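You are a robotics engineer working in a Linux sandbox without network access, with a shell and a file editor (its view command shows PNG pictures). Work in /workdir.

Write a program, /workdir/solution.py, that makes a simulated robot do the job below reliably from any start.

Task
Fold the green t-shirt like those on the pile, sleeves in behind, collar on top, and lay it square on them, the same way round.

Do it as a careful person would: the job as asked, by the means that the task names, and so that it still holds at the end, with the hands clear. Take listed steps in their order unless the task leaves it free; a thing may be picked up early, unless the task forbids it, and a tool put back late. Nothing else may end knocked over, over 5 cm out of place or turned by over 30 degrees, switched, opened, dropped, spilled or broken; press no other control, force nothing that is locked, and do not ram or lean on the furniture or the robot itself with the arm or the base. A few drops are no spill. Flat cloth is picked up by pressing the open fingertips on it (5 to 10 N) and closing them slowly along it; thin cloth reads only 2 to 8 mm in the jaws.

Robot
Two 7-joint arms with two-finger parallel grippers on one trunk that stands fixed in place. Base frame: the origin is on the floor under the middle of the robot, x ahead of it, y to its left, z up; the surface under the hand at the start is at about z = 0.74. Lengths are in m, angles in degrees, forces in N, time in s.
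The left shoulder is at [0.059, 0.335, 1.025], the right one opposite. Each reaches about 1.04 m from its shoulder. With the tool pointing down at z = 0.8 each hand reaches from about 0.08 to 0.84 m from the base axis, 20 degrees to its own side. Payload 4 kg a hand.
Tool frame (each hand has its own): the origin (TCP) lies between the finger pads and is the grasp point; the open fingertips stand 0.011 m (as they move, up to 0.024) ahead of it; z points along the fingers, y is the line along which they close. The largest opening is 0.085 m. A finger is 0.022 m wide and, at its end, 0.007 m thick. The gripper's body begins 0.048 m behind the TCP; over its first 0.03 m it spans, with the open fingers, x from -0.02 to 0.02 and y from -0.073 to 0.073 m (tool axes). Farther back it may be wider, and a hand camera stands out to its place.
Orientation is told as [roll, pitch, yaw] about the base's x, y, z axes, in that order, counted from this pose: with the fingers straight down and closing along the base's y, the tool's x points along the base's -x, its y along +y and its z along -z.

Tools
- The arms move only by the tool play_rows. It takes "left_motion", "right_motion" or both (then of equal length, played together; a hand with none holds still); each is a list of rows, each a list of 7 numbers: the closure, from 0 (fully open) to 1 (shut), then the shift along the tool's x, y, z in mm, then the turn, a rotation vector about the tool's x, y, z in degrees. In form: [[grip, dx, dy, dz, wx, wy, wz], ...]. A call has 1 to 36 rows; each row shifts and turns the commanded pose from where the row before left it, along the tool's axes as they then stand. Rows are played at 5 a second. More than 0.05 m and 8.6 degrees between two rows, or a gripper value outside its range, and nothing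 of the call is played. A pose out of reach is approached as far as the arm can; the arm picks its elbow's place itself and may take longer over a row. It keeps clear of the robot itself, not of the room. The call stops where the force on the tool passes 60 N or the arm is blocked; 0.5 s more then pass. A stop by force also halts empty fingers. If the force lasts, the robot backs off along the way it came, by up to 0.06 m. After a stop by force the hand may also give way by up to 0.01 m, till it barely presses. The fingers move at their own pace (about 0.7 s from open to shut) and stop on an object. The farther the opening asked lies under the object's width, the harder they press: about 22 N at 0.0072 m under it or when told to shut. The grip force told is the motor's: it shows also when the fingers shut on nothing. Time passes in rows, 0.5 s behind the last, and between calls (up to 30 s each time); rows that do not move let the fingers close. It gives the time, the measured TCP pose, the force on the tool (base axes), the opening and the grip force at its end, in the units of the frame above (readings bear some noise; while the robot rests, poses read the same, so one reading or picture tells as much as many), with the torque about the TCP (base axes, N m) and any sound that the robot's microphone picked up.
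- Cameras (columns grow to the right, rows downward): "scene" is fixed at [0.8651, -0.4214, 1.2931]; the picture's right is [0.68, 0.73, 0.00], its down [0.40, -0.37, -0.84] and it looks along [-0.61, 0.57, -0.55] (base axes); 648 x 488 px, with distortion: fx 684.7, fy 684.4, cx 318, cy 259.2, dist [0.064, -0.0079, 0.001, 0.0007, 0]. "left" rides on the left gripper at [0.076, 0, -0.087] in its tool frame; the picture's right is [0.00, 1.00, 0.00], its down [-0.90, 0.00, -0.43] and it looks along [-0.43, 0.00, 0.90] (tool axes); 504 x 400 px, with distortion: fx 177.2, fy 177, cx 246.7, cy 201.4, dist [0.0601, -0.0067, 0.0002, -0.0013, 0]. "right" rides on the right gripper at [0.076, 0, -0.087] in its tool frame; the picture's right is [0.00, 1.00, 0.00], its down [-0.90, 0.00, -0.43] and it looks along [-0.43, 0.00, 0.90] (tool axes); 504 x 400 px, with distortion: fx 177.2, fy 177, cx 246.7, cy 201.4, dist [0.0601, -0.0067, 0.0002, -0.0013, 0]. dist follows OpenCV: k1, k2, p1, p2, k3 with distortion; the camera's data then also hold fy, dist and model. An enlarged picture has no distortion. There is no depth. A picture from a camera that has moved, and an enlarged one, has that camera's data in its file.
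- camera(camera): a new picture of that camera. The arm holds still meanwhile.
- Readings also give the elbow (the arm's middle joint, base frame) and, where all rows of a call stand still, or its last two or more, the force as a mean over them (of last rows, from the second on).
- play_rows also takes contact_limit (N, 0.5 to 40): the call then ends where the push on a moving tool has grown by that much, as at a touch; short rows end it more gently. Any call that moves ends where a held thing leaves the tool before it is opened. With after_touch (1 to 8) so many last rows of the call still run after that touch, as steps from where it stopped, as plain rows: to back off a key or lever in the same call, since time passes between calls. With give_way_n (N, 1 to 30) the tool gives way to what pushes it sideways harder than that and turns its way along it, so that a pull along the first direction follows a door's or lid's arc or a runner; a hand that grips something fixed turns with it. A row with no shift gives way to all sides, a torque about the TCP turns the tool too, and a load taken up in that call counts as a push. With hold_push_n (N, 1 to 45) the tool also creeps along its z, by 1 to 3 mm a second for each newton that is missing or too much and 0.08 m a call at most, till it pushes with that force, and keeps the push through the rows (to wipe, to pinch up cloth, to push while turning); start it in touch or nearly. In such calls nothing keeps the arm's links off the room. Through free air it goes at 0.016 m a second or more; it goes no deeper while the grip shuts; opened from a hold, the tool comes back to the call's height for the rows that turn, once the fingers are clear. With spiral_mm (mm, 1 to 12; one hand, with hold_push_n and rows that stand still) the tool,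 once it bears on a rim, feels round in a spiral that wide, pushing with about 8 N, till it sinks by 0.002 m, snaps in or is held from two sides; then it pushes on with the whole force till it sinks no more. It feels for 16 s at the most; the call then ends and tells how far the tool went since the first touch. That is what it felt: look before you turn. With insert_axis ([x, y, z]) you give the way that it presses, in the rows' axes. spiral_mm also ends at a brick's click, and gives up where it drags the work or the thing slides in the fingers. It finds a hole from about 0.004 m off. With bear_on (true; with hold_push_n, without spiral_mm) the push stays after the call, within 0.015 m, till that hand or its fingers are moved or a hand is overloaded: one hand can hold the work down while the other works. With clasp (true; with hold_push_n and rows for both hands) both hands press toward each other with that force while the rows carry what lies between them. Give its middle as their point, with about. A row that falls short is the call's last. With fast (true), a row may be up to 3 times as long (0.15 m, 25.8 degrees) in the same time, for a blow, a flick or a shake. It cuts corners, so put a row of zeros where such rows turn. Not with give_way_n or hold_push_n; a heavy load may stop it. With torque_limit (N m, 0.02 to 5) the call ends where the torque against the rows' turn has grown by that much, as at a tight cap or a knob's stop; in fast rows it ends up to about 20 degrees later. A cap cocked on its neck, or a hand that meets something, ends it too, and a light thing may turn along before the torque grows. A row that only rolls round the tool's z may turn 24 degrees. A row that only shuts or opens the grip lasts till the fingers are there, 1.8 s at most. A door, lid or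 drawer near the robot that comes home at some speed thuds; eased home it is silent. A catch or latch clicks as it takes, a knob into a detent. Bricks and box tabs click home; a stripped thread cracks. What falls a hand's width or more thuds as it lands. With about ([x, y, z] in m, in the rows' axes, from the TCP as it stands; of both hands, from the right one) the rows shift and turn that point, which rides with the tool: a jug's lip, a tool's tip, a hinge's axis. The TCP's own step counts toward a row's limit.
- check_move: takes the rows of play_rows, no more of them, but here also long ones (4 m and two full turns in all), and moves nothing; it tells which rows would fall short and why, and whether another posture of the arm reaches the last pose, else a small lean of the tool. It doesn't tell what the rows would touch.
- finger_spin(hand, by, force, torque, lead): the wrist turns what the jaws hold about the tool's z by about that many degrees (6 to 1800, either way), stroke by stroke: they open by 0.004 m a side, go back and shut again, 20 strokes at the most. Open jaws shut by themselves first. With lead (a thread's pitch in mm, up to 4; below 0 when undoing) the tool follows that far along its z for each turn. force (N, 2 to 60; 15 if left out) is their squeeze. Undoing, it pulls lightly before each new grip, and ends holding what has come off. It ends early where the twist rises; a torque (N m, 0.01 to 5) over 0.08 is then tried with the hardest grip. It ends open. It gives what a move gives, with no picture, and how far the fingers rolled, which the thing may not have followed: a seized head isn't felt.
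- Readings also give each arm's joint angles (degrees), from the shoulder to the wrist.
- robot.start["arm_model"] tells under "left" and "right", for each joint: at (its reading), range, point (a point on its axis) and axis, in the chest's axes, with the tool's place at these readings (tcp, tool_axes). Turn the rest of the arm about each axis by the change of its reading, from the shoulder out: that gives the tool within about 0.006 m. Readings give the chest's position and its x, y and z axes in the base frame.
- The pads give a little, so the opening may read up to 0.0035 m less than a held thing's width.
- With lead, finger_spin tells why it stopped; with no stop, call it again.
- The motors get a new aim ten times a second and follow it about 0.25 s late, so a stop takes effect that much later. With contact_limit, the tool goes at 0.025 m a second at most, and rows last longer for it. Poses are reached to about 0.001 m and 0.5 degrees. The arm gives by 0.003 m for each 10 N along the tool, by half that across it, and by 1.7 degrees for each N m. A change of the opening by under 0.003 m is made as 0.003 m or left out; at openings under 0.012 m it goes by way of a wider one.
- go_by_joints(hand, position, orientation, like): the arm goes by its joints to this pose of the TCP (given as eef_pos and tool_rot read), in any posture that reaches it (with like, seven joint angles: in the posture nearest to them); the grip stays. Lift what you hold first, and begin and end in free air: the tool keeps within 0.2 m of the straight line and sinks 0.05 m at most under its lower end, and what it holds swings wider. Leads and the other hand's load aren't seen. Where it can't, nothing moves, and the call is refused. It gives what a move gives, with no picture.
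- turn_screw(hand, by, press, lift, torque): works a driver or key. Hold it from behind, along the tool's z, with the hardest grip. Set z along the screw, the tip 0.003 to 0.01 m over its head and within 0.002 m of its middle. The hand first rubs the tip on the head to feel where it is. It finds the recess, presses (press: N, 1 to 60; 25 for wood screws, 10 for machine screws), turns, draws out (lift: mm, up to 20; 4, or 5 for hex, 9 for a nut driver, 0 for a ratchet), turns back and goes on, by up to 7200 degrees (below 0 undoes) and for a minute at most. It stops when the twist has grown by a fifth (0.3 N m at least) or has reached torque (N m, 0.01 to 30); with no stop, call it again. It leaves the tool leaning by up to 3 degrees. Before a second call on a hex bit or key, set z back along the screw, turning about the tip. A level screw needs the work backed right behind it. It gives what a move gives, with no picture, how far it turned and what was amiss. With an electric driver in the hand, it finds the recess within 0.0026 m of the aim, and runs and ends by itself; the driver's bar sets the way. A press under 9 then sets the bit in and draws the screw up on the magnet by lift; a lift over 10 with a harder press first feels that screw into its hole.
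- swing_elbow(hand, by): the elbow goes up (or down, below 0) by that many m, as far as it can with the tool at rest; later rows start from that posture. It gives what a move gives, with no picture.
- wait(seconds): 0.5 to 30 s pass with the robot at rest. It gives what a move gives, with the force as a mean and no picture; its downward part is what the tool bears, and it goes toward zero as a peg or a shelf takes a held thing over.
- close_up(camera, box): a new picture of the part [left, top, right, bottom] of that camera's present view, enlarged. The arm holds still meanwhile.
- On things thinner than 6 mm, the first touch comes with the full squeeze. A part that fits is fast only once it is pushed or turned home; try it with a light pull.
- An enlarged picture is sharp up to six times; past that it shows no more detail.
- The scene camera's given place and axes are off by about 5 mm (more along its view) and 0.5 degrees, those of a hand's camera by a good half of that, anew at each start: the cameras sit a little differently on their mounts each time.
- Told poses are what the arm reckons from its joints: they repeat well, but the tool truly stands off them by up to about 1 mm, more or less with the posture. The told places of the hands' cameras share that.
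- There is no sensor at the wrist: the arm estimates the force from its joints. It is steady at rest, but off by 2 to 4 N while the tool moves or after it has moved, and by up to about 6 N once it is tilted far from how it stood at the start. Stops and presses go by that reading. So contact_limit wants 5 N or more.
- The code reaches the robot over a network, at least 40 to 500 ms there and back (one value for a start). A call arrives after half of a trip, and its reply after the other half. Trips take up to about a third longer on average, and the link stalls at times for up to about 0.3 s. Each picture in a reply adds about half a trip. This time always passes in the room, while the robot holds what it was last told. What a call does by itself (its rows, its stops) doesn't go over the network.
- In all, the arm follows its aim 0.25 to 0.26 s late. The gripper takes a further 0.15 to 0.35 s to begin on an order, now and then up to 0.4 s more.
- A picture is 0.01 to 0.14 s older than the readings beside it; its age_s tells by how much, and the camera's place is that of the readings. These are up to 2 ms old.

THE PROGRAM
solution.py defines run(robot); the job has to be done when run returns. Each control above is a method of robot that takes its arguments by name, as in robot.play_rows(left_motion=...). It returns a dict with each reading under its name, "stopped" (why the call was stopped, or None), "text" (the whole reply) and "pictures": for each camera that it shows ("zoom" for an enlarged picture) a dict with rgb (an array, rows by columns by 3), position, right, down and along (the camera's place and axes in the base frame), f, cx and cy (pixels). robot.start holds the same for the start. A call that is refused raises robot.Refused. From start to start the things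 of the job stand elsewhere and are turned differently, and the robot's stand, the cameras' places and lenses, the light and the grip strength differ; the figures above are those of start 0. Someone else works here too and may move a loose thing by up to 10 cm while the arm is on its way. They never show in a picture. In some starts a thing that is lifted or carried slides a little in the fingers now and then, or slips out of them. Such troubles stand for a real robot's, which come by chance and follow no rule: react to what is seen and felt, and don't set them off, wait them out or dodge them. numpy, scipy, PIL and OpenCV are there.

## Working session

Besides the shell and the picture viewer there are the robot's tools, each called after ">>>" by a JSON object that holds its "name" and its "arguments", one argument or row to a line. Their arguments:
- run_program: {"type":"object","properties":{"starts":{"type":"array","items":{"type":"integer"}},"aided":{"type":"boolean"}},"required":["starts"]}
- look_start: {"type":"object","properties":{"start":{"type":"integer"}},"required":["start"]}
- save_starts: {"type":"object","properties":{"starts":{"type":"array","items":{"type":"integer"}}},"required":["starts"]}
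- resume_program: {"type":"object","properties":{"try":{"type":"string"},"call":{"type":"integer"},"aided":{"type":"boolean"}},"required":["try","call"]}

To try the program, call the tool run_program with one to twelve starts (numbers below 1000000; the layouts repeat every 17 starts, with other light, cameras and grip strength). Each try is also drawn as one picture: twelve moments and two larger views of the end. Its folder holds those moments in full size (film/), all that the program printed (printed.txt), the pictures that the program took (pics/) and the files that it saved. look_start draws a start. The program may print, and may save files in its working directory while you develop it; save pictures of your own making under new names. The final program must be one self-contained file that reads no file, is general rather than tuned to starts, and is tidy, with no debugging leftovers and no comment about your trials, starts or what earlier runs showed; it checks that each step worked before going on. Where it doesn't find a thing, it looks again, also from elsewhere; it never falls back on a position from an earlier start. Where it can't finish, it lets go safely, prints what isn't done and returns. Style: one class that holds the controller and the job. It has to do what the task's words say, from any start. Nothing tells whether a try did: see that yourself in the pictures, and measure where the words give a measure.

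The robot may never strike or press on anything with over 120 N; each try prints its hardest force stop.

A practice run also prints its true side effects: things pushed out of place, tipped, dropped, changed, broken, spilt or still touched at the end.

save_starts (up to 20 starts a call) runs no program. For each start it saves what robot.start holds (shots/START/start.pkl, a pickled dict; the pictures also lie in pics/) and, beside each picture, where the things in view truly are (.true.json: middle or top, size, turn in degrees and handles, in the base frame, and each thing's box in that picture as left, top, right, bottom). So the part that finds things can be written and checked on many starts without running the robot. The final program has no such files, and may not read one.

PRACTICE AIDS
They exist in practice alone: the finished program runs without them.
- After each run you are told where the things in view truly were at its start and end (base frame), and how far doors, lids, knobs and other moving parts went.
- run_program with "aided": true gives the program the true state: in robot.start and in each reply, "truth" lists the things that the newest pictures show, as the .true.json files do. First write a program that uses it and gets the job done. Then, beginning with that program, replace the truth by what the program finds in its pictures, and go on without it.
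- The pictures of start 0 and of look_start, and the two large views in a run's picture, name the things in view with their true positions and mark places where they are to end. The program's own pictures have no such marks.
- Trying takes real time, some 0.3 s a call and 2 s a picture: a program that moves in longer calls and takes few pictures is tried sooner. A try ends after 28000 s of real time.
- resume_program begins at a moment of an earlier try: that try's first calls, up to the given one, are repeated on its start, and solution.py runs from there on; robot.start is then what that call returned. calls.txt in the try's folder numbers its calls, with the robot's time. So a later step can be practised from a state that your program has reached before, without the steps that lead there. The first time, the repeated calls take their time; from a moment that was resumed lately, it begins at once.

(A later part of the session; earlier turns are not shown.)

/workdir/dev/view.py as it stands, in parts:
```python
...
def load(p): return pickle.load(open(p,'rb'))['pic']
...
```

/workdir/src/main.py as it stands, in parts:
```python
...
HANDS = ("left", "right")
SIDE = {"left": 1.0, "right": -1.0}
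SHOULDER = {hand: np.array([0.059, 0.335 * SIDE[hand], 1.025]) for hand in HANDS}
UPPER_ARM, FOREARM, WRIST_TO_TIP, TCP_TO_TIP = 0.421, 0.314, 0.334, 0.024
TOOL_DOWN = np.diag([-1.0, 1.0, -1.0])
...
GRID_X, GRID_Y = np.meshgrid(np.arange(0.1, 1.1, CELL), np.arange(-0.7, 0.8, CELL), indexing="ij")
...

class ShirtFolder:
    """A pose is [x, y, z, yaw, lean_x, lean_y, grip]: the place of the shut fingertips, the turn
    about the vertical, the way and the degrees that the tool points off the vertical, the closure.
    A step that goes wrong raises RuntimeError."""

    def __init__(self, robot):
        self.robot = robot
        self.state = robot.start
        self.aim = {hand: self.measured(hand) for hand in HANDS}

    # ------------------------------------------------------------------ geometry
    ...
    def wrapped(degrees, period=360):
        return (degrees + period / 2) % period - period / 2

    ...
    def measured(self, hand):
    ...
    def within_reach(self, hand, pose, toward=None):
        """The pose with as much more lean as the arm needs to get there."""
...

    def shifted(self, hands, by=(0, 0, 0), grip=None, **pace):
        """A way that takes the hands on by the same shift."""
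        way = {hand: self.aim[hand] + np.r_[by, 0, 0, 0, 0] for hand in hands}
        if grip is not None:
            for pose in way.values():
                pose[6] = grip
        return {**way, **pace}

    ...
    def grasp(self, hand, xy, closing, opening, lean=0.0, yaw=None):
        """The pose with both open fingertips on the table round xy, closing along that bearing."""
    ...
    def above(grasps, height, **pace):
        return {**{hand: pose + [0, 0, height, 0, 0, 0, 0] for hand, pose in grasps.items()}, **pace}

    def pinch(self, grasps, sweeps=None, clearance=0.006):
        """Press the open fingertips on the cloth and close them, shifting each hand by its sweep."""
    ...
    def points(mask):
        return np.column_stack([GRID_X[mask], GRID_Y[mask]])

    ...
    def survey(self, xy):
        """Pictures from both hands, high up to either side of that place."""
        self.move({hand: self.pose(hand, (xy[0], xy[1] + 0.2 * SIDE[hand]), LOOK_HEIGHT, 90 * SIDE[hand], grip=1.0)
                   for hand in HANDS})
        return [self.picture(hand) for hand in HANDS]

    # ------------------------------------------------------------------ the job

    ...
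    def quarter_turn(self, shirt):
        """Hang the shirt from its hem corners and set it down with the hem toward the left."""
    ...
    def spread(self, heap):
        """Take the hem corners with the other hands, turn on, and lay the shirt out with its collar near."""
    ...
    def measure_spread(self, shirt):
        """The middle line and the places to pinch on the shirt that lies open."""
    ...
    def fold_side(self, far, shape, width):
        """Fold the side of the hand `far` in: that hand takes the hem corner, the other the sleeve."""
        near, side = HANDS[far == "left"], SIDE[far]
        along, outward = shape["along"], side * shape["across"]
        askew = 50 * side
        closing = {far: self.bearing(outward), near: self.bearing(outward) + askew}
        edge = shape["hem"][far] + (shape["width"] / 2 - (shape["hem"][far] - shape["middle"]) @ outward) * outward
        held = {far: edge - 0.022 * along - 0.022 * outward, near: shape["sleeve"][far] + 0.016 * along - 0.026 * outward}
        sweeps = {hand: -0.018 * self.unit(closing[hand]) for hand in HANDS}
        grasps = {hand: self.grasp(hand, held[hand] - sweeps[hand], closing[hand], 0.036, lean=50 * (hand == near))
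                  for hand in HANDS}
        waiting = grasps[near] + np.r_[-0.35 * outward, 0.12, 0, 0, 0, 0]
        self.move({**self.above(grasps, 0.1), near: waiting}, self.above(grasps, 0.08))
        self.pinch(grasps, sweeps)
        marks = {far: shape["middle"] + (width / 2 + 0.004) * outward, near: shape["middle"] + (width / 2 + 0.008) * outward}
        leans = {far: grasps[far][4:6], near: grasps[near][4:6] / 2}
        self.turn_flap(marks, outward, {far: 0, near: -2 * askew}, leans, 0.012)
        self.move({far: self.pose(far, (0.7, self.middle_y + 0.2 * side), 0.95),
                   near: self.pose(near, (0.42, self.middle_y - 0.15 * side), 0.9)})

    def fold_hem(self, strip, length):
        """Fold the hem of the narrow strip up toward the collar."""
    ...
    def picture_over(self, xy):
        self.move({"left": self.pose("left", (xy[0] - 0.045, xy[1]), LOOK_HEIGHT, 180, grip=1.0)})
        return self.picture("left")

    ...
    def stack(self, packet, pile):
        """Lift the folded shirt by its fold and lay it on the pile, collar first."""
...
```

>>> {"name": "run_program", "arguments": {
  "starts": [7,12,2,16]
}}

```text
start 7: the program ran to its end; ended at 155 s after 51 calls; force stops 0; side effects: none; picture: runs/013_start7/film.png
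truly, at the start (base frame, m): green t-shirt middle [0.538, -0.135, 0.753], its own corners (two of the hem, then the upper outer ends) [[0.718, -0.372, 0.742], [0.747, 0.051, 0.741], [0.43, 0.129, 0.75], [0.414, -0.359, 0.778]], the middle of its top edge [0.402, -0.115, 0.742], 46% lying open; folded green t-shirt middle [0.523, 0.326, 0.769], turned -89.0 degrees; folded green t-shirt middle [0.541, 0.331, 0.749], turned -91.0 degrees; small martini glass middle [0.667, -0.495, 0.796], turned 90.0 degrees
truly, at the end (base frame, m): green t-shirt middle [0.538, -0.135, 0.753], its own corners (two of the hem, then the upper outer ends) [[0.718, -0.372, 0.742], [0.747, 0.051, 0.741], [0.43, 0.129, 0.75], [0.414, -0.359, 0.778]], the middle of its top edge [0.402, -0.115, 0.742], 46% lying open; folded green t-shirt middle [0.523, 0.326, 0.769], turned -89.0 degrees; folded green t-shirt middle [0.541, 0.331, 0.749], turned -91.0 degrees; laundry basket middle [0.88, 0.34, 0.777], turned -90.0 degrees
!! spread t=45 ['left hand out of reach, approached as far as the arm can: row 9 (row 9: the arm would meet the other arm; short by 0.029 m and 0.0 degrees)']
!! side left t=65 ['right hand out of reach, approached as far as the arm can: row 12 (row 12: joint 4 at its end (1 is at the shoulder); short by 0.01 m and 2.0 degrees)']
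!! side left t=67 ['right hand out of reach, approached as far as the arm can: row 1 (row 1: joint 4 at its end (1 is at the shoulder); short by 0.031 m and 0.0 degrees)']
!! side left t=73 ['right hand out of reach, approached as far as the arm can: row 2 (row 2: joint 4 at its end (1 is at the shoulder); short by 0.011 m and 1.0 degrees)']

start 12: the program ran to its end; ended at 139 s after 52 calls; force stops 0; side effects: none; picture: runs/013_start12/film.png
truly, at the start (base frame, m): green t-shirt middle [0.556, 0.074, 0.753], its own corners (two of the hem, then the upper outer ends) [[0.743, -0.158, 0.742], [0.757, 0.263, 0.741], [0.44, 0.333, 0.751], [0.438, -0.154, 0.778]], the middle of its top edge [0.42, 0.09, 0.742], 45% lying open; folded green t-shirt middle [0.523, 0.526, 0.769], turned -89.0 degrees; folded green t-shirt middle [0.54, 0.531, 0.749], turned -91.0 degrees; small martini glass middle [0.667, -0.295, 0.796], turned 90.0 degrees; napkin middle [0.479, -0.395, 0.74], its own corners [[0.345, -0.259, 0.741], [0.341, -0.519, 0.742], [0.604, -0.526, 0.741], [0.608, -0.266, 0.741]], 100% lying open; carafe stopper middle [0.66, -0.368, 0.758], turned 90.0 degrees
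truly, at the end (base frame, m): green t-shirt middle [0.556, 0.074, 0.753], its own corners (two of the hem, then the upper outer ends) [[0.743, -0.158, 0.742], [0.757, 0.263, 0.741], [0.44, 0.333, 0.751], [0.438, -0.154, 0.778]], the middle of its top edge [0.42, 0.09, 0.742], 45% lying open; folded green t-shirt middle [0.523, 0.526, 0.769], turned -89.0 degrees; folded green t-shirt middle [0.54, 0.531, 0.749], turned -91.0 degrees; small martini glass middle [0.667, -0.295, 0.796], turned 90.0 degrees
!! side right t=95 ['left hand out of reach, approached as far as the arm can: row 12 (row 12: joint 4 at its end (1 is at the shoulder); short by 0.021 m and 4.0 degrees)']
!! side right t=112 ['left hand out of reach, approached as far as the arm can: row 13 (row 13: joint 6, 7 at its end (1 is at the shoulder); short by 0.007 m and 3.0 degrees)']
!! hem t=114 ['left hand out of reach, approached as far as the arm can: row 3 (row 3: joint 6, 7 at its end (1 is at the shoulder); short by 0.021 m and 2.0 degrees)']
!! hem t=115 ['left hand out of reach, approached as far as the arm can: row 1 (row 1: joint 6, 7 at its end (1 is at the shoulder); short by 0.019 m and 1.0 degrees)']
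!! hem t=118 ['left hand out of reach, approached as far as the arm can: row 2 (row 2: joint 6, 7 at its end (1 is at the shoulder); short by 0.002 m and 5.0 degrees)']
!! hem t=122 ['left hand out of reach, approached as far as the arm can: row 1 (row 1: joint 6, 7 at its end (1 is at the shoulder); short by 0.031 m and 8.0 degrees)']
!! stack t=128 ['left hand out of reach, approached as far as the arm can: row 7 (row 7: joint 6, 7 at its end (1 is at the shoulder); short by 0.019 m and 5.0 degrees)']
!! stack t=130 ['left hand out of reach, approached as far as the arm can: row 3 (row 3: joint 6, 7 at its end (1 is at the shoulder); short by 0.019 m and 4.0 degrees)']
!! stack t=133 ['left hand out of reach, approached as far as the arm can: row 2 (row 2: joint 6, 7 at its end (1 is at the shoulder); short by 0.007 m and 2.0 degrees)']
!! stack t=134 ['left hand out of reach, approached as far as the arm can: row 1 (row 1: joint 6, 7 at its end (1 is at the shoulder); short by 0.011 m and 3.0 degrees)']
!! stack t=135 ['left hand out of reach, approached as far as the arm can: row 1 (row 1: joint 6, 7 at its end (1 is at the shoulder); short by 0.012 m and 2.0 degrees)']
!! stack t=138 ['left hand out of reach, approached as far as the arm can: row 5 (row 5: joint 6, 7 at its end (1 is at the shoulder); short by 0.024 m and 0.0 degrees)']
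!! stack t=139 ['left hand out of reach, approached as far as the arm can: row 1 (row 1: joint 6, 7 at its end (1 is at the shoulder); short by 0.024 m and 1.0 degrees)']

start 2: the program ran to its end; ended at 157 s after 52 calls; force stops 0; side effects: none; picture: runs/013_start2/film.png
truly, at the start (base frame, m): green t-shirt middle [0.42, -0.125, 0.753], its own corners (two of the hem, then the upper outer ends) [[0.603, -0.36, 0.742], [0.624, 0.061, 0.741], [0.308, 0.136, 0.751], [0.298, -0.352, 0.777]], the middle of its top edge [0.284, -0.107, 0.742], 45% lying open; small martini glass middle [0.567, -0.495, 0.796], turned 90.0 degrees; carafe stopper middle [0.56, -0.568, 0.758], turned 90.0 degrees; atomiser cap middle [0.56, -0.622, 0.764], turned 90.0 degrees; small holder middle [0.56, -0.596, 0.746], turned -90.0 degrees; napkin middle [0.378, -0.595, 0.74], its own corners [[0.245, -0.459, 0.741], [0.241, -0.719, 0.742], [0.504, -0.726, 0.741], [0.508, -0.466, 0.741]], 100% lying open; folded green t-shirt middle [0.409, 0.329, 0.769], turned -88.0 degrees; folded green t-shirt middle [0.425, 0.336, 0.749], turned -90.0 degrees; copper cup middle [0.567, -0.696, 0.761], turned 90.0 degrees
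truly, at the end (base frame, m): green t-shirt middle [0.42, -0.125, 0.753], its own corners (two of the hem, then the upper outer ends) [[0.603, -0.36, 0.742], [0.624, 0.061, 0.741], [0.308, 0.136, 0.751], [0.298, -0.352, 0.777]], the middle of its top edge [0.284, -0.107, 0.742], 45% lying open; folded green t-shirt middle [0.409, 0.329, 0.769], turned -88.0 degrees; folded green t-shirt middle [0.425, 0.336, 0.749], turned -90.0 degrees; small martini glass middle [0.567, -0.495, 0.796], turned 90.0 degrees
t by 0.004 m and 1.0 degrees)']
!! side left t=80 ['right hand out of reach, approached as far as the arm can: row 1 (row 1: joint 4 at its end (1 is at the shoulder); short by 0.037 m and 1.0 degrees)']
!! side left t=84 ['right hand out of reach, approached as far as the arm can: row 2 (row 2: joint 4 at its end (1 is at the shoulder); short by 0.023 m and 1.0 degrees)']
!! side right t=103 ['left hand out of reach, approached as far as the arm can: row 20 (row 20: the arm would meet the other arm; short by 0.025 m and 0.0 degrees)']
!! side right t=120 ['left hand out of reach, approached as far as the arm can: row 15 (row 15: joint 6, 7 at its end (1 is at the shoulder); short by 0.016 m and 8.0 degrees)']
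!! hem t=130 ['left hand out of reach, approached as far as the arm can: row 5 (row 5: joint 7 at its end (1 is at the shoulder); short by 0.013 m and 3.0 degrees)']
!! hem t=134 ['left hand out of reach, approached as far as the arm can: row 1 (row 1: joint 7 at its end (1 is at the shoulder); short by 0.031 m and 5.0 degrees)']
!! hem t=138 stopped in row 12 (left hand): the arm was blocked (upper arm on something outside); the commanded pose is now the measured one
!! hem t=140 stopped in row 2 (left hand): the arm was blocked (upper arm on something outside); the commanded pose is now the measured one
!! stack t=145 ['left hand out of reach, approached as far as the arm can: row 14 (row 14: joint 6, 7 at its end (1 is at the shoulder); short by 0.011 m and 3.0 degrees)']
!! stack t=146 ['left hand out of reach, approached as far as the arm can: row 1 (row 1: joint 6, 7 at its end (1 is at the shoulder); short by 0.029 m and 4.0 degrees)']
!! stack t=150 ['left hand out of reach, approached as far as the arm can: row 1 (row 1: joint 6, 7 at its end (1 is at the shoulder); short by 0.008 m and 1.0 degrees)']
!! stack t=151 ['left hand out of reach, approached as far as the arm can: row 1 (row 1: joint 6, 7 at its end (1 is at the shoulder); short by 0.01 m and 1.0 degrees)']
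!! stack t=152 ['left hand out of reach, approached as far as the arm can: row 1 (row 1: joint 6, 7 at its end (1 is at the shoulder); short by 0.008 m and 1.0 degrees)']
!! stack t=155 ['left hand out of reach, approached as far as the arm can: row 6 (row 6: joint 6, 7 at its end (1 is at the shoulder); short by 0.024 m and 0.0 degrees)']
!! stack t=157 stopped in row 5 (left hand): the arm was blocked (forearm on something outside); the commanded pose is now the measured one

start 16: the program ran to its end; ended at 149 s after 52 calls; force stops 0; side effects: none; picture: runs/013_start16/film.png
truly, at the start (base frame, m): green t-shirt middle [0.404, 0.101, 0.753], its own corners (two of the hem, then the upper outer ends) [[0.599, -0.124, 0.742], [0.599, 0.296, 0.741], [0.279, 0.355, 0.752], [0.294, -0.132, 0.776]], the middle of its top edge [0.267, 0.111, 0.743], 45% lying open; folded green t-shirt middle [0.415, 0.533, 0.769], turned -89.0 degrees; folded green t-shirt middle [0.432, 0.538, 0.749], turned -92.0 degrees; laundry basket middle [0.78, 0.54, 0.777], turned -90.0 degrees; small martini glass middle [0.567, -0.295, 0.796], turned 90.0 degrees
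truly, at the end (base frame, m): green t-shirt middle [0.404, 0.101, 0.753], its own corners (two of the hem, then the upper outer ends) [[0.599, -0.124, 0.742], [0.599, 0.296, 0.741], [0.279, 0.355, 0.752], [0.294, -0.132, 0.776]], the middle of its top edge [0.267, 0.111, 0.743], 45% lying open; folded green t-shirt middle [0.415, 0.533, 0.769], turned -89.0 degrees; folded green t-shirt middle [0.432, 0.538, 0.749], turned -92.0 degrees
 as the arm can: row 12 (row 12: joint 4 at its end (1 is at the shoulder); short by 0.009 m and 2.0 degrees)']
!! side left t=95 ['right hand out of reach, approached as far as the arm can: row 15 (row 15: joint 6, 7 at its end (1 is at the shoulder); short by 0.016 m and 7.0 degrees)']
!! side right t=98 ['left hand out of reach, approached as far as the arm can: row 9 (row 9: joint 4 at its end (1 is at the shoulder); short by 0.014 m and 2.0 degrees)']
!! side right t=116 ['right hand out of reach, approached as far as the arm can: row 8 (row 8: joint 6, 7 at its end (1 is at the shoulder); short by 0.003 m and 1.0 degrees)']
!! hem t=118 ['right hand out of reach, approached as far as the arm can: row 2 (row 2: joint 7 at its end (1 is at the shoulder); short by 0.018 m and 2.0 degrees)']
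!! hem t=122 ['left hand out of reach, approached as far as the arm can: row 8 (row 8: joint 7 at its end (1 is at the shoulder); short by 0.01 m and 1.0 degrees)']
!! hem t=126 ['left hand out of reach, approached as far as the arm can: row 2 (row 2: joint 7 at its end (1 is at the shoulder); short by 0.004 m and 0.0 degrees)']
!! hem t=130 ['left hand out of reach, approached as far as the arm can: row 1 (row 1: joint 7 at its end (1 is at the shoulder); short by 0.028 m and 6.0 degrees)']
!! stack t=138 ['left hand out of reach, approached as far as the arm can: row 10 (row 10: joint 6, 7 at its end (1 is at the shoulder); short by 0.021 m and 5.0 degrees)']
!! stack t=140 ['left hand out of reach, approached as far as the arm can: row 2 (row 2: joint 6, 7 at its end (1 is at the shoulder); short by 0.038 m and 6.0 degrees)']
!! stack t=144 ['left hand out of reach, approached as far as the arm can: row 2 (row 2: joint 6, 7 at its end (1 is at the shoulder); short by 0.007 m and 1.0 degrees)']
!! stack t=145 ['left hand out of reach, approached as far as the arm can: row 1 (row 1: joint 6, 7 at its end (1 is at the shoulder); short by 0.011 m and 2.0 degrees)']
!! stack t=146 ['left hand out of reach, approached as far as the arm can: row 1 (row 1: joint 6, 7 at its end (1 is at the shoulder); short by 0.011 m and 1.0 degrees)']
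!! stack t=148 ['left hand out of reach, approached as far as the arm can: row 5 (row 5: joint 6, 7 at its end (1 is at the shoulder); short by 0.02 m and 0.0 degrees)']
!! stack t=149 ['left hand out of reach, approached as far as the arm can: row 1 (row 1: joint 6, 7 at its end (1 is at the shoulder); short by 0.029 m and 1.0 degrees)']
```

```bash
cd /workdir && grep -v "==" runs/013_start12/log.txt | sed 's/F \[[^]]*\] w[0-9.]*//; s/real=[0-9]*//' | cut -c1-110 | awk '/^[a-z]/{printf "\n%s %s", $1,$2; next} {gsub(/ +/," "); printf "%s |", $0}' | head -48; python3 - <<'EOF'
import pickle
S=pickle.load(open('/workdir/shots/0/start.pkl','rb'))
for h in ('left','right'): print(S['arm_model'][h]['range'])
EOF
```

```text
move t=7.9 L [0.52 0.2 1.144] [90 2 -1] [ 4 23 -21 56 8 99 68] | R [ 0.52 -0.2 1.145] [-90 2 1] [ 6 23 -16 57 6 99 70] |
move t=11.4 L [0.535 0.379 1.146] [180 2 0] [ -6 22 0 56 0 100 6] | R [ 0.52 -0.2 1.145] [-90 2 1] [ 6 23 -16 57 6 99 70] |(np.float64(-0.25799999999999956), np.float64(0.394000000000001)) 0.29500000000000015 0.5700000000000002 0.068 |
move t=14.8 L [0.758 0.242 0.951] [269 6 -1] [ 10 58 15 26 -13 91 -93] | R [ 0.752 -0.124 0.952] [-91 7 10] [ 9 59 -16 26 5 86 73] |
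move t=16.6 L [0.758 0.241 0.806] [269 0 0] [ 10 68 14 31 -13 82 -92] | R [ 0.751 -0.123 0.807] [-91 1 9] [ 10 70 -15 28 6 80 74] |
move t=20.1 L [0.758 0.242 0.806] [269 0 0] [ 10 69 14 29 -13 84 -92] | R [ 0.752 -0.124 0.809] [-91 1 8] [ 10 70 -14 27 6 81 74] |
move t=28.3 L [ 0.788 -0.087 1.396] [180 60 -35] [ 30 36 3 27 -4 47 -28] | R [ 0.354 -0.089 1.396] [-180 27 23] [ 8 -4 -23 49 -7 100 -35] |
move t=33.1 L [0.788 0.12 0.811] [180 9 -3] [ 17 69 3 27 -3 75 -15] | R [0.356 0.121 0.812] [-180 0 0] [ 44 46 -23 83 20 56 -72] |
move t=35.4 L [0.787 0.123 0.892] [180 11 -3] [ 16 62 3 28 -3 78 -15] | R [0.352 0.123 0.892] [-180 0 0] [ 44 40 -24 77 17 66 -70] |
move t=38.4 L [0.569 0.212 1.146] [90 5 -1] [ 6 27 -13 49 6 99 73] | R [ 0.569 -0.189 1.146] [-90 5 2] [ -5 33 -49 47 27 102 60] |
move t=44.5 L [0.359 0.121 0.9 ] [300 0 0] [ 42 16 9 112 -3 52 -152] | R [0.785 0.124 0.904] [-126 19 24] [ 20 69 -39 26 27 61 21] |
move t=46.0 L [0.359 0.122 0.806] [300 0 0] [ 40 27 8 120 -7 34 -148] | R [0.784 0.124 0.81 ] [-125 17 24] [ 19 75 -40 28 29 55 21] |
move t=48.6 L [0.359 0.121 0.806] [300 0 0] [ 41 27 8 120 -6 34 -149] | R [0.784 0.126 0.811] [-125 17 24] [ 20 75 -40 28 29 56 22] |
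move t=57.6 L [0.315 0.296 1.401] [210 40 -6] [ 67 -24 8 62 35 109 -67] | R [ 0.316 -0.16 1.399] [-215 31 21] [-14 -17 -16 57 -24 104 -51] |
move t=63.5 L [0.929 0.296 0.814] [210 28 -1] [ 11 74 45 28 -49 58 -20] | R [ 0.929 -0.157 0.815] [-215 31 6] [ 6 75 -27 26 30 51 -54] |
move t=65.2 L [0.93 0.298 0.894] [210 31 -1] [ 10 68 45 27 -47 61 -20] | R [ 0.929 -0.159 0.894] [-215 33 7] [ 6 69 -30 26 33 55 -55] |
move t=69.7 L [0.594 0.267 1.146] [90 6 -1] [ 24 30 38 48 -20 101 95] | R [ 0.594 -0.133 1.146] [-90 8 3] [ 2 38 -52 41 33 102 55] |
move t=74.6 L [0.92 0.3 0.884] [180 29 0] [ 11 68 43 28 -44 62 9] | R [0.405 0.347 0.888] [-130 32 38] [ 75 44 10 92 -71 -10 54] |
move t=76.0 L [0.92 0.302 0.811] [180 27 0] [ 11 74 44 28 -46 59 10] | R [0.404 0.347 0.814] [-130 32 39] [ 66 52 -5 93 -52 -22 40] |
move t=77.8 L [0.919 0.283 0.81 ] [180 27 0] [ 12 74 44 28 -46 59 8] | R [0.418 0.335 0.813] [-130 32 38] [ 65 52 -5 94 -50 -22 39] |
move t=82.5 L [0.919 0.139 0.822] [180 31 -2] [ 24 74 48 30 -46 54 -3] | R [0.419 0.096 0.826] [-230 16 20] [ 85 42 54 112 -76 35 -33] |
move t=84.3 L [0.919 0.116 0.902] [180 35 -2] [ 26 69 49 28 -44 57 -6] | R [0.418 0.07 0.905] [-230 16 19] [ 91 34 65 110 -59 42 -46] |
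move t=86.5 L [0.7 0.267 0.95 ] [180 0 0] [ 20 54 48 42 -37 94 10] | R [ 0.42 -0.082 0.901] [-230 0 0] [ 77 38 68 100 -38 68 -47] |
move t=91.4 L [0.596 0.268 1.146] [90 6 -1] [ 22 30 35 47 -19 101 94] | R [ 0.595 -0.132 1.146] [-90 8 3] [ 34 33 35 42 -20 100 80] |
move t=95.1 L [0.417 0.148 0.942] [128 30 -36] [ 24 6 28 145 -94 38 139] | R [ 0.92 -0.164 0.903] [-180 33 1] [ 22 68 44 27 -39 59 -3] |!!!! side right an arm fell short of its way |
move t=98.9 L [ 0.404 -0.211 0.815] [130 32 -38] [ 89 50 38 119 -162 33 136] | R [ 0.92 -0.165 0.81 ] [-180 31 0] [ 22 74 43 30 -40 53 -3] |
move t=100.7 L [ 0.419 -0.199 0.813] [130 32 -38] [ 86 50 39 120 -158 35 134] | R [ 0.921 -0.147 0.812] [-180 31 0] [ 23 75 44 28 -39 54 -6] |
move t=104.6 L [0.418 0.041 0.825] [230 16 -19] [ 20 26 -18 127 -153 -4 68] | R [ 0.92 -0.004 0.824] [-180 40 4] [ 34 77 48 28 -40 44 -17] |
move t=106.4 L [0.418 0.065 0.906] [230 16 -19] [ -10 20 -50 123 -155 -21 73] | R [0.919 0.021 0.902] [-180 44 6] [ 37 71 49 30 -38 44 -18] |
move t=108.6 L [0.42 0.218 0.9 ] [230 0 0] [ -22 28 -55 109 -153 -58 85] | R [ 0.701 -0.133 0.951] [-180 1 0] [ 27 58 43 30 -36 97 -6] |
move t=112.0 L [0.543 0.253 1.073] [131 0 0] [ -22 58 -108 64 -115 -117 176] | R [ 0.625 -0.132 1.093] [-115 4 1] [ 31 42 38 36 -26 103 57] |!!!! side right an arm fell short of its way |
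move t=113.8 L [0.641 0.239 1.035] [137 8 -4] [ -16 69 -119 59 -91 -117 175] | R [ 0.719 -0.111 1.043] [-127 13 6] [ 28 48 38 36 -32 89 46] |!!!! hem an arm fell short of its way |
move t=115.1 L [0.661 0.237 1.021] [139 9 -4] [ -14 72 -122 58 -85 -117 176] | R [ 0.746 -0.106 1.02 ] [-130 15 7] [ 28 50 38 37 -34 83 44] |!!!! hem an arm fell short of its way |
move t=116.9 L [0.652 0.218 1.021] [139 9 -4] [ -15 70 -117 59 -90 -114 172] | R [ 0.738 -0.087 1.02 ] [-130 15 7] [ 30 50 38 38 -33 82 42] |
move t=118.1 L [0.652 0.218 1.02 ] [136 9 -4] [ -13 72 -122 59 -85 -118 176] | R [ 0.729 -0.087 1.043] [-123 15 7] [ 29 49 37 34 -32 86 48] |!!!! hem an arm fell short of its way |
move t=120.5 L [0.626 0.218 1.082] [136 9 -4] [ -14 63 -117 55 -95 -118 176] | R [ 0.705 -0.087 1.123] [-123 17 7] [ 29 44 38 28 -31 94 45] |
move t=121.8 L [0.623 0.218 1.083] [136 9 -4] [ -15 63 -118 57 -95 -117 175] | R [ 0.669 -0.095 1.127] [-117 13 6] [ 30 42 37 29 -29 99 51] |!!!! hem an arm fell short of its way |
move t=123.8 L [0.474 0.418 1.148] [180 0 0] [ -50 44 -103 64 -130 -118 150] | R [ 0.669 -0.095 1.127] [-117 13 6] [ 30 42 37 29 -29 99 51] |
move t=125.2 L [0.472 0.537 1.145] [180 1 0] [ -60 46 -100 58 -126 -118 169] | R [ 0.669 -0.095 1.127] [-117 13 6] [ 30 42 37 29 -29 99 51] |
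move t=128.0 L [0.523 0.44 1.086] [153 0 -3] [ -47 57 -110 64 -118 -117 176] | R [ 0.661 -0.09 1.066] [-171 9 11] [ 32 42 41 44 -37 91 4] |!!!! stack an arm fell short of its way |
move t=129.6 L [0.544 0.385 1.043] [142 1 -5] [ -40 65 -116 70 -112 -117 175] | R [ 0.657 -0.071 1.016] [-194 6 13] [ 35 44 45 51 -42 87 -16] |!!!! stack an arm fell short of its way |
move t=132.2 L [0.544 0.385 1.043] [142 1 -5] [ -40 65 -116 70 -112 -117 175] | R [ 0.657 -0.071 1.016] [-194 6 13] [ 35 44 45 51 -42 87 -16] |
move t=133.2 L [0.551 0.366 1.03 ] [139 1 -5] [ -38 68 -118 72 -109 -117 175] | R [ 0.656 -0.064 1. ] [-200 6 13] [ 36 45 45 53 -44 85 -22] |!!!! stack an arm fell short of its way |
move t=134.2 L [0.55 0.366 1.03 ] [139 1 -5] [ -38 68 -118 72 -109 -117 175] | R [ 0.65 -0.04 1.015] [-206 6 14] [ 37 46 46 49 -44 88 -30] |!!!! stack an arm fell short of its way |
move t=135.1 L [0.55 0.366 1.03 ] [139 1 -5] [ -38 68 -118 72 -109 -117 175] | R [ 0.654 -0.021 1.018] [-208 5 14] [ 37 48 45 44 -45 90 -36] |!!!! stack an arm fell short of its way |
move t=137.6 L [0.533 0.365 1.063] [139 2 -5] [ -40 63 -117 71 -114 -117 175] | R [ 0.639 -0.022 1.075] [-208 5 14] [ 36 45 45 37 -45 97 -40] |!!!! stack an arm fell short of its way |
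move t=138.6 L [0.531 0.374 1.057] [140 2 -5] [ -41 64 -117 72 -114 -117 176] | R [ 0.6 -0.036 1.061] [-208 4 12] [ 43 40 49 51 -41 93 -36] |!!!! stack an arm fell short of its way |[[-175.0, 175.0], [-126.0, 126.0], [-175.0, 175.0], [2.0, 145.0], [-175.0, 175.0], [-117.0, 117.0], [-175.0, 175.0]]
[[-175.0, 175.0], [-126.0, 126.0], [-175.0, 175.0], [2.0, 145.0], [-175.0, 175.0], [-117.0, 117.0], [-175.0, 175.0]]
```

```bash
cd /workdir && cat > dev/fake.py <<'EOF'
"""Kinematic stand-in: least-norm IK, reports joint margins and clearances."""
import numpy as np, pickle
from scipy.spatial.transform import Rotation as Rot
S0=pickle.load(open('/workdir/shots/0/start.pkl','rb'))
DOWN=np.diag([-1.,1,-1]); HANDS=('left','right')
def rv(a,t):
    K=np.array([[0,-a[2],a[1]],[a[2],0,-a[0]],[-a[1],a[0],0]]); return np.eye(3)+np.sin(t)*K+(1-np.cos(t))*K@K
M={h:dict(axis=[np.array(a)/np.linalg.norm(a) for a in S0['arm_model'][h]['axis']],point=np.array(S0['arm_model'][h]['point']),at=np.array(S0['arm_model'][h]['at']),tcp=np.array(S0['arm_model'][h]['tcp']),ax=np.array(S0['arm_model'][h]['tool_axes']).T,rg=np.array(S0['arm_model'][h]['range'])) for h in HANDS}
def fk(h,q):
    m=M[h]; R=np.eye(3); t=np.array(S0['chest position'],float); P=[];A=[]
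    for i in range(7):
        a=m['axis'][i]; p=m['point'][i]; P.append(R@p+t); A.append(R@a)
        Q=rv(a,np.radians(q[i]-m['at'][i])); t=t+R@(p-Q@p); R=R@Q
    return R@m['tcp']+t,R@m['ax'],np.array(P),np.array(A)
def ik(h,q,p,R,n=12):
    q=q.copy(); rg=M[h]['rg']
    for _ in range(n):
        a,B,P,A=fk(h,q); e=np.r_[p-a,0.3*Rot.from_matrix(R@B.T).as_rotvec()]
        if np.linalg.norm(e)<2e-4: break
        J=np.vstack([np.cross(A,a-P).T,0.3*A.T])
        free=np.ones(7)
        for _ in range(2):
            Jf=J*free; dq=np.degrees(Jf.T@np.linalg.solve(Jf@Jf.T+1e-4*np.eye(6),e))
            hit=((q+dq>rg[:,1])|(q+dq<rg[:,0]))&(free>0)
            if not hit.any(): break
            free[hit]=0
        q=np.clip(q+dq*min(1,12/np.abs(dq).max()),rg[:,0],rg[:,1])
    return q,np.linalg.norm(e)
s=np.linspace(0,1,12)[:,None]
class Fake:
    class Refused(Exception): pass
    def __init__(self,start):
        st=pickle.load(open(f'/workdir/shots/{start}/start.pkl','rb'))
        self.q={h:np.array(st[h+'_joint angles'],float) for h in HANDS}; self.g={h:0 for h in HANDS}; self.t=0
        self.stat={}; self.stage='start'; self.start=self.read()
    def read(self):
        d={'stopped':None,'text':'','time':self.t}
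        for h in HANDS:
            p,R,P,_=fk(h,self.q[h]); d[h+'_eef_pos']=p; d[h+'_tool_rot']=Rot.from_matrix(R@DOWN).as_euler('xyz',degrees=True)
            d[h+'_joint angles']=self.q[h].copy(); d[h+'_grip_width']=max(0.004,0.085*(1-self.g[h])); d[h+'_contact_force']=[0,0,0]; d[h+'_elbow']=P[3]
        return d
    def note(self,err):
        st=self.stat.setdefault(self.stage,dict(err=0,clear=9,cam=9,q4=0,q6lo=999,q6hi=0,q7=0,q3=0,ymax=-9,ymin=9,low=9))
        C={};K={}
        for h in HANDS:
            p,R,P,_=fk(h,self.q[h]); c=np.array([P[1],P[3],P[5],p-0.13*R[:,2]]); C[h]=np.vstack([c[i]+s*(c[i+1]-c[i]) for i in range(3)])
            K[h]=np.array([p,p-0.07*R[:,2],p-0.13*R[:,2],p+R@[0.076,0,-0.087]])
            q=self.q[h]; st['q4']=max(st['q4'],q[3]); st['q6lo']=min(st['q6lo'],q[5]); st['q6hi']=max(st['q6hi'],q[5]); st['q7']=max(st['q7'],abs(q[6])); st['q3']=max(st['q3'],abs(q[2]))
            st['low']=min(st['low'],K[h][3][2]-0.74)
        st['clear']=min(st['clear'],np.linalg.norm(C['left'][:,None]-C['right'][None],axis=-1).min())
        st['cam']=min(st['cam'],np.linalg.norm(K['left'][:,None]-K['right'][None],axis=-1).min())
        st['ymax']=max(st['ymax'],C['left'][:,1].max(),K['left'][:,1].max()); st['ymin']=min(st['ymin'],C['right'][:,1].min()); st['err']=max(st['err'],err)
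    def play_rows(self,left_motion=None,right_motion=None,**o):
        mo={h:m for h,m in zip(HANDS,(left_motion,right_motion)) if m}
        cur={h:list(fk(h,self.q[h])[:2]) for h in mo}
        for i in range(len(list(mo.values())[0])):
            err=0
            for h,m in mo.items():
                r=m[i]; p,R=cur[h]; p=p+R@np.array(r[1:4])/1000; R=R@Rot.from_rotvec(r[4:],degrees=True).as_matrix(); cur[h]=[p,R]
                self.q[h],e=ik(h,self.q[h],p,R); self.g[h]=r[0]; err=max(err,e)
            self.note(err); self.t+=0.2
        self.t+=0.8
        return self.read()
    def go_by_joints(self,hand,position,orientation,like):
        R=Rot.from_euler('xyz',orientation,degrees=True).as_matrix()@DOWN
        q,e=ik(hand,np.array(like,float),np.array(position),R,60); q0=self.q[hand]
        for k in np.linspace(0,1,9)[1:]:
            self.q[hand]=q0+k*(q-q0); self.note(e)
        self.t+=2.5
        return self.read()
EOF
cat > dev/kdry.py <<'EOF'
import sys; sys.path[:0]=['/workdir/src','/workdir/dev']
import json, glob
import main; from main import *
from fake import Fake
class K(ShirtFolder):
    def picture(self,hand): return None
    def move(self,*w,**o):
        try: super().move(*w)
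        except RuntimeError as e: self.robot.stat[self.robot.stage]['err']=9
        if VERBOSE: print(self.robot.stage,*[(np.round(self.measured(h)[:3],3).tolist(),np.round(self.state[h+'_joint angles']).astype(int).tolist()) for h in HANDS])
def rect(x0,x1,y0,y1): return ShirtFolder.points((GRID_X>x0)&(GRID_X<x1)&(GRID_Y>y0)&(GRID_Y<y1))
def one(s):
    th={}
    for f in glob.glob(f'/workdir/shots/{s}/pics/*.true.json'):
        for t in json.load(open(f))['things']: th[t['name']]=t
    gx,gy=th['small martini glass']['centre'][:2]; edge=gx-0.362; yp=gy+0.821
    B,A=[np.array(c[:2]) for c in th['green t-shirt']['own_corners'][:2]]
    r=Fake(s); k=K(r)
    k.survey((0.52,0)); k.picture_over(np.array(th['green t-shirt']['centre'][:2])+(0,0.3))
    k.room=(yp-0.785,yp-0.135); k.collar_x=c=np.clip(0.25,edge-0.015,edge+0.045); k.middle_x=max(edge+0.26,0.53); k.middle_y=m=yp-0.46; k.pile_at=np.array([edge+0.218,yp])
    r.stage='quarter'; x,y=k.quarter_turn(np.array([A+(0.01,0),B+(0.02,0)])); k.survey((x,y))
    r.stage='spread'; k.spread(rect(x-.23,x+.23,y-.1,y+.125)); k.survey((c+.3,m))
    shape=k.measure_spread(np.vstack([rect(c,c+.645,m-.237,m+.237),rect(c+.1,c+.2,m-.29,m+.29)]))
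    for h in HANDS:
        r.stage='side '+h; k.fold_side(h,shape,.279); k.survey((c+.3,m))
    r.stage='hem'; k.fold_hem(rect(c,c+.655,m-.14,m+.14),.36); k.survey((c+.2,m))
    r.stage='look'; k.picture_over(k.pile_at-(0,.12)); k.picture_over(k.pile_at)
    r.stage='stack'; k.stack({"centre":np.array([c+.18,m]),"along":np.array([1.,0]),"length":.36,"width":.28},{"centre":k.pile_at,"along":np.array([1.,0]),"length":.35,"width":.27,"top":.779})
    k.picture_over(k.pile_at)
    for st in r.stat.values(): st['wall']=yp+0.175-st.pop('ymax'); st['board']=st.pop('ymin')-(yp-0.9)
    return r.stat,r.t
VERBOSE=len(sys.argv)==2
if __name__=='__main__':
    starts=[int(a) for a in sys.argv[1:]] or [7,12,2,16,0,9,6]
    from multiprocessing import Pool
    res=Pool(2).map(one,starts)
    for stage in res[0][0]:
        out=[]
        for key,f in (('err',max),('clear',min),('cam',min),('q4',max),('q6lo',min),('q6hi',max),('q7',max),('q3',max),('wall',min),('low',min)):
            v,s=f((r[0][stage][key],s) for r,s in zip(res,starts)); out.append('%s %s(%d)'%(key,('%.0f' if key[0]=='q' else '%.3f')%v,s))
        print('%-10s'%stage,*out)
    print('time',[round(r[1]) for r in res])
EOF
time python3 dev/kdry.py 12 | head -22 | cut -c1-150
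```

```text
start ([0.52, 0.2, 1.146], [4, 23, -21, 56, 9, 100, 68]) ([0.52, -0.2, 1.146], [7, 23, -16, 56, 6, 99, 70])
start ([0.511, 0.374, 1.146], [-6, 19, -1, 60, 0, 100, 6]) ([0.52, -0.2, 1.146], [7, 23, -16, 56, 6, 99, 70])
quarter ([0.753, 0.243, 0.89], [10, 62, 15, 28, -13, 89, -93]) ([0.749, -0.138, 0.89], [13, 63, -12, 26, 10, 86, 71])
quarter ([0.753, 0.243, 0.746], [11, 70, 14, 36, -14, 75, -92]) ([0.749, -0.138, 0.746], [13, 74, -12, 28, 11, 78, 71])
quarter ([0.753, 0.243, 0.746], [11, 70, 14, 36, -14, 75, -92]) ([0.749, -0.138, 0.746], [13, 74, -12, 28, 11, 78, 71])
quarter ([0.782, -0.089, 1.395], [31, 35, 5, 28, -5, 48, -28]) ([0.347, -0.089, 1.395], [5, -6, -25, 50, -8, 100, -35])
quarter ([0.782, 0.121, 0.752], [17, 73, 4, 28, -5, 72, -15]) ([0.347, 0.121, 0.752], [44, 51, -23, 86, 24, 48, -76])
quarter ([0.782, 0.121, 0.832], [17, 67, 4, 29, -4, 76, -15]) ([0.347, 0.121, 0.832], [43, 44, -26, 83, 21, 58, -73])
quarter ([0.565, 0.211, 1.146], [7, 27, -12, 50, 6, 99, 73]) ([0.565, -0.189, 1.146], [-6, 34, -53, 47, 30, 104, 58])
spread ([0.353, 0.119, 0.84], [45, 22, 13, 118, -7, 40, -148]) ([0.78, 0.123, 0.844], [20, 73, -44, 27, 33, 60, 19])
spread ([0.353, 0.119, 0.746], [42, 35, 8, 123, -12, 23, -143]) ([0.78, 0.123, 0.75], [20, 80, -43, 27, 34, 54, 20])
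spread ([0.353, 0.119, 0.746], [42, 35, 8, 123, -12, 23, -143]) ([0.78, 0.123, 0.75], [20, 80, -43, 27, 34, 54, 20])
spread ([0.31, 0.293, 1.4], [75, -25, 7, 63, 40, 112, -72]) ([0.31, -0.162, 1.4], [-22, -18, -17, 57, -29, 106, -47])
spread ([0.925, 0.294, 0.755], [171, -81, 128, 29, 58, 55, -46]) ([0.925, -0.162, 0.755], [4, 80, -41, 26, 47, 50, -59])
spread ([0.925, 0.294, 0.835], [171, -75, 126, 28, 57, 60, -45]) ([0.925, -0.162, 0.835], [4, 75, -42, 26, 46, 55, -58])
spread ([0.59, 0.266, 1.146], [158, -41, 101, 48, 47, 109, 60]) ([0.59, -0.134, 1.146], [0, 40, -64, 40, 42, 106, 51])
side left ([0.915, 0.299, 0.824], [171, -76, 124, 28, 60, 62, -15]) ([0.399, 0.345, 0.828], [35, 75, -71, 92, -51, -65, 86])
side left ([0.915, 0.299, 0.75], [171, -81, 126, 28, 61, 58, -17]) ([0.399, 0.345, 0.754], [36, 82, -67, 91, -42, -64, 81])
side left ([0.915, 0.281, 0.75], [173, -82, 126, 28, 61, 58, -18]) ([0.412, 0.333, 0.754], [34, 82, -67, 93, -42, -63, 81])
side left ([0.909, 0.162, 0.762], [175, -90, 88, 41, 109, 65, -41]) ([0.412, 0.094, 0.766], [7, 85, -91, 112, -71, -81, 8])
side left ([0.905, 0.154, 0.842], [175, -83, 87, 42, 106, 69, -43]) ([0.412, 0.069, 0.846], [4, 77, -99, 113, -82, -84, 12])
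side left ([0.7, 0.266, 0.95], [166, -69, 88, 41, 77, 107, -31]) ([0.42, -0.084, 0.9], [-7, 71, -105, 98, -111, -102, 34])Exception ignored on flushing sys.stdout:
BrokenPipeError: [Errno 32] Broken pipe

real	0m2.344s
user	0m2.355s
sys	0m0.072s
```

```bash
cd /workdir && python3 - <<'EOF'
s=open('src/main.py').read()
s=s.replace('''    def shifted(self, hands, by=''','''    def joints(self, hand, pose, swing):
        """The joint angles for a pose, with the elbow swung outward from its highest place by that angle."""
        mirror = np.diag([1.0, SIDE[hand], 1.0])
        tool = mirror @ self.axes(pose) @ mirror
        wrist = mirror @ (pose[:3] - SHOULDER[hand]) - WRIST_TO_TIP * tool[:, 2]
        span = np.linalg.norm(wrist)
        lift = np.arccos(np.clip((UPPER_ARM ** 2 + span ** 2 - FOREARM ** 2) / (2 * UPPER_ARM * span), -1, 1))
        hinge = np.cross([0, 0, 1], wrist)
        hinge = Rotation.from_rotvec(-swing * wrist / span, degrees=True).apply(hinge / np.linalg.norm(hinge))
        upper = Rotation.from_rotvec(-lift * hinge).apply(wrist / span)
        shoulder = Rotation.from_matrix(np.column_stack([np.cross(hinge, upper), hinge, upper]))
        elbow = np.degrees(np.arccos(np.clip(upper @ (wrist - UPPER_ARM * upper) / FOREARM, -1, 1)))
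        hand_turn = (shoulder * Rotation.from_euler("y", elbow, degrees=True)).inv() * Rotation.from_matrix(tool)
        first, last = (turn.as_euler("ZYZ", degrees=True) * [-1, 1, -1] for turn in (shoulder, hand_turn))
        return np.r_[first, elbow, last[:2], self.wrapped(last[2] + 180)]

    def set_elbow(self, hand, swing=5):
        """Rows let the posture drift; this puts it right while the hand stays in free air."""
        pose = self.within_reach(hand, self.aim[hand])
        like = self.joints(hand, pose, swing)
        if np.abs(like - self.state[hand + "_joint angles"]).max() > 20:
            axes = self.axes(pose)
            self.state = self.robot.go_by_joints(
                hand=hand, position=(pose[:3] - TCP_TO_TIP * axes[:, 2]).tolist(), like=like.tolist(),
                orientation=Rotation.from_matrix(axes @ TOOL_DOWN).as_euler("xyz", degrees=True).tolist())

    def shifted(self, hands, by=''')
s=s.replace('''                   for hand in HANDS})
        return [self.picture(hand) for hand in HANDS]''','''                   for hand in HANDS})
        for hand in HANDS:
            self.set_elbow(hand)
        return [self.picture(hand) for hand in HANDS]''')
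old=s[s.index("        grasps = {hand: self.grasp(hand, held[hand] - sweeps[hand], closing[hand], 0.036"):s.index("        self.pinch(grasps, sweeps)\n        marks")]
new='''        crossing = np.interp(side * held[near][1], (0.12, 0.42), (0, 1))
        leans = {far: P["fl0"] + P["fl1"] * crossing, near: P["nl0"] + P["nl1"] * crossing}
        grasps = {hand: self.grasp(hand, held[hand] - sweeps[hand], closing[hand], 0.036, leans[hand]) for hand in HANDS}
        waiting = grasps[near] + np.r_[-P["back"] * outward, 0.1, 0, 0, 0, 0]
        waiting[4:6] *= P["wl"]
        self.move({**self.above(grasps, 0.1), near: waiting})
        self.set_elbow(far, P["fs"])
        self.set_elbow(near, P["ns"])
        self.move(self.above(grasps, 0.06))
'''
s=s.replace(old,new)
s=s.replace('''        leans = {far: grasps[far][4:6], near: grasps[near][4:6] / 2}
''','''        leans = {far: grasps[far][4:6], near: grasps[near][4:6] * P["el"]}
''')
s=s.replace('''

class ShirtFolder:''','''P = dict(fl0=35, fl1=10, nl0=20, nl1=30, back=0.28, wl=0.3, fs=60, ns=35, el=0.3)


class ShirtFolder:''')
open('src/main.py','w').write(s)
k=open('dev/kdry.py').read()
k=k.replace("VERBOSE=len(sys.argv)==2","for a in [a for a in sys.argv if '=' in a]:\n    main.P[a.split('=')[0]]=float(a.split('=')[1]); sys.argv.remove(a)\nVERBOSE=len(sys.argv)==2")
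open('dev/kdry.py','w').write(k)
EOF
python3 - <<'EOF'
import sys; sys.path[:0]=['/workdir/src','/workdir/dev']
from main import *; import fake
f=ShirtFolder(fake.Fake(0))
for h in HANDS:
    p=np.array([0.5,0.1*SIDE[h],0.8,150*SIDE[h],10,-10*SIDE[h],0]); q=f.joints(h,p,35); a,R,Pp,_=fake.fk(h,q); print(np.round(q),np.round(a+0.024*R[:,2]-p[:3],3),np.abs(R-f.axes(p)).max().round(3),Pp[3].round(2))
EOF
python3 dev/kdry.py
```

```text
[ -9.  45.  53. 109. -55.  38.  44.] [-0.087  0.596 -0.007] 1.253 [0.35 0.38 1.32]
[ -9.  45.  53. 109. -55.  38.  44.] [-0.087 -0.596 -0.007] 1.253 [ 0.35 -0.38  1.32]
start      err 0.000(16) clear 0.330(16) cam 0.243(7) q4 89(2) q6lo 73(6) q6hi 103(9) q7 156(12) q3 74(7) wall 0.166(2) low 0.348(9)
quarter    err 0.000(12) clear 0.123(12) cam 0.193(0) q4 113(6) q6lo 43(0) q6hi 110(7) q7 118(2) q3 137(2) wall 0.166(2) low 0.092(7)
spread     err 0.443(7) clear 0.179(7) cam 0.211(16) q4 145(9) q6lo 19(16) q6hi 117(16) q7 175(16) q3 152(9) wall 0.052(2) low 0.117(16)
side left  err 9.000(9) clear 0.048(12) cam 0.140(2) q4 145(9) q6lo -108(2) q6hi 117(7) q7 175(9) q3 175(9) wall 0.166(7) low 0.126(7)
side right err 9.000(9) clear 0.050(0) cam 0.145(2) q4 145(7) q6lo -117(2) q6hi 117(2) q7 175(9) q3 144(7) wall 0.166(7) low 0.130(7)
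hem        err 9.000(9) clear 0.225(7) cam 0.096(7) q4 144(16) q6lo -69(7) q6hi 117(7) q7 175(7) q3 162(16) wall 0.121(16) low 0.143(9)
look       err 9.000(16) clear 0.248(16) cam 0.260(6) q4 142(7) q6lo 88(16) q6hi 113(16) q7 168(16) q3 175(16) wall 0.130(16) low 0.313(7)
stack      err 9.000(9) clear 0.132(2) cam 0.059(2) q4 145(9) q6lo -4(12) q6hi 117(9) q7 175(9) q3 175(9) wall -0.032(2) low 0.016(9)
time [225, 206, 224, 213, 200, 219, 198]
```

```bash
cd /workdir && python3 - <<'EOF'
s=open('src/main.py').read()
s=s.replace('''        first, last = (turn.as_euler("ZYZ", degrees=True) * [-1, 1, -1] for turn in (shoulder, hand_turn))
        return np.r_[first, elbow, last[:2], self.wrapped(last[2] + 180)]''','''        first, last = (turn.as_euler("ZYZ", degrees=True) for turn in (shoulder, hand_turn))
        return np.r_[-first[0], first[1:], elbow, last[:2], self.wrapped(last[2] + 180)]''')
open('src/main.py','w').write(s)
EOF
python3 - <<'EOF'
import sys; sys.path[:0]=['/workdir/src','/workdir/dev']
from main import *; import fake
f=ShirtFolder(fake.Fake(0))
for h in HANDS:
    p=np.array([0.5,0.1*SIDE[h],0.8,150*SIDE[h],10,-10*SIDE[h],0]); q=f.joints(h,p,35); a,R,Pp,_=fake.fk(h,q); print(np.round(q),np.round(a+0.024*R[:,2]-p[:3],3),np.abs(R-f.axes(p)).max().round(3),Pp[3].round(2))
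EOF
python3 dev/kdry.py
```

```text
[ -9.  45. -53. 109.  55.  38. -44.] [-0.007 -0.002  0.007] 0.0 [0.35 0.38 1.33]
[ -9.  45. -53. 109.  55.  38. -44.] [-0.007  0.002  0.007] 0.0 [ 0.35 -0.38  1.33]
start      err 0.000(16) clear 0.330(16) cam 0.243(7) q4 89(2) q6lo 73(6) q6hi 103(9) q7 156(12) q3 74(7) wall 0.166(7) low 0.348(9)
quarter    err 0.000(12) clear 0.123(12) cam 0.193(0) q4 114(2) q6lo 43(0) q6hi 110(9) q7 116(9) q3 81(9) wall 0.166(9) low 0.092(7)
spread     err 0.016(6) clear 0.164(0) cam 0.217(12) q4 128(16) q6lo 19(16) q6hi 117(16) q7 175(6) q3 128(12) wall 0.052(9) low 0.117(6)
side left  err 0.000(16) clear 0.195(16) cam 0.227(16) q4 126(9) q6lo 14(16) q6hi 117(6) q7 144(16) q3 96(6) wall 0.166(2) low 0.130(12)
side right err 0.000(6) clear 0.164(9) cam 0.226(6) q4 121(16) q6lo 9(9) q6hi 117(2) q7 147(9) q3 97(2) wall 0.166(2) low 0.130(7)
hem        err 0.000(7) clear 0.228(7) cam 0.097(6) q4 134(9) q6lo 23(2) q6hi 100(12) q7 125(7) q3 31(2) wall 0.166(7) low 0.143(9)
look       err 0.000(7) clear 0.412(6) cam 0.260(6) q4 83(2) q6lo 96(2) q6hi 100(7) q7 87(9) q3 21(2) wall 0.166(7) low 0.517(2)
stack      err 0.005(2) clear 0.168(16) cam 0.099(6) q4 145(2) q6lo -4(12) q6hi 101(12) q7 157(16) q3 104(2) wall -0.094(2) low 0.093(12)
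time [187, 191, 188, 191, 187, 186, 183]
```

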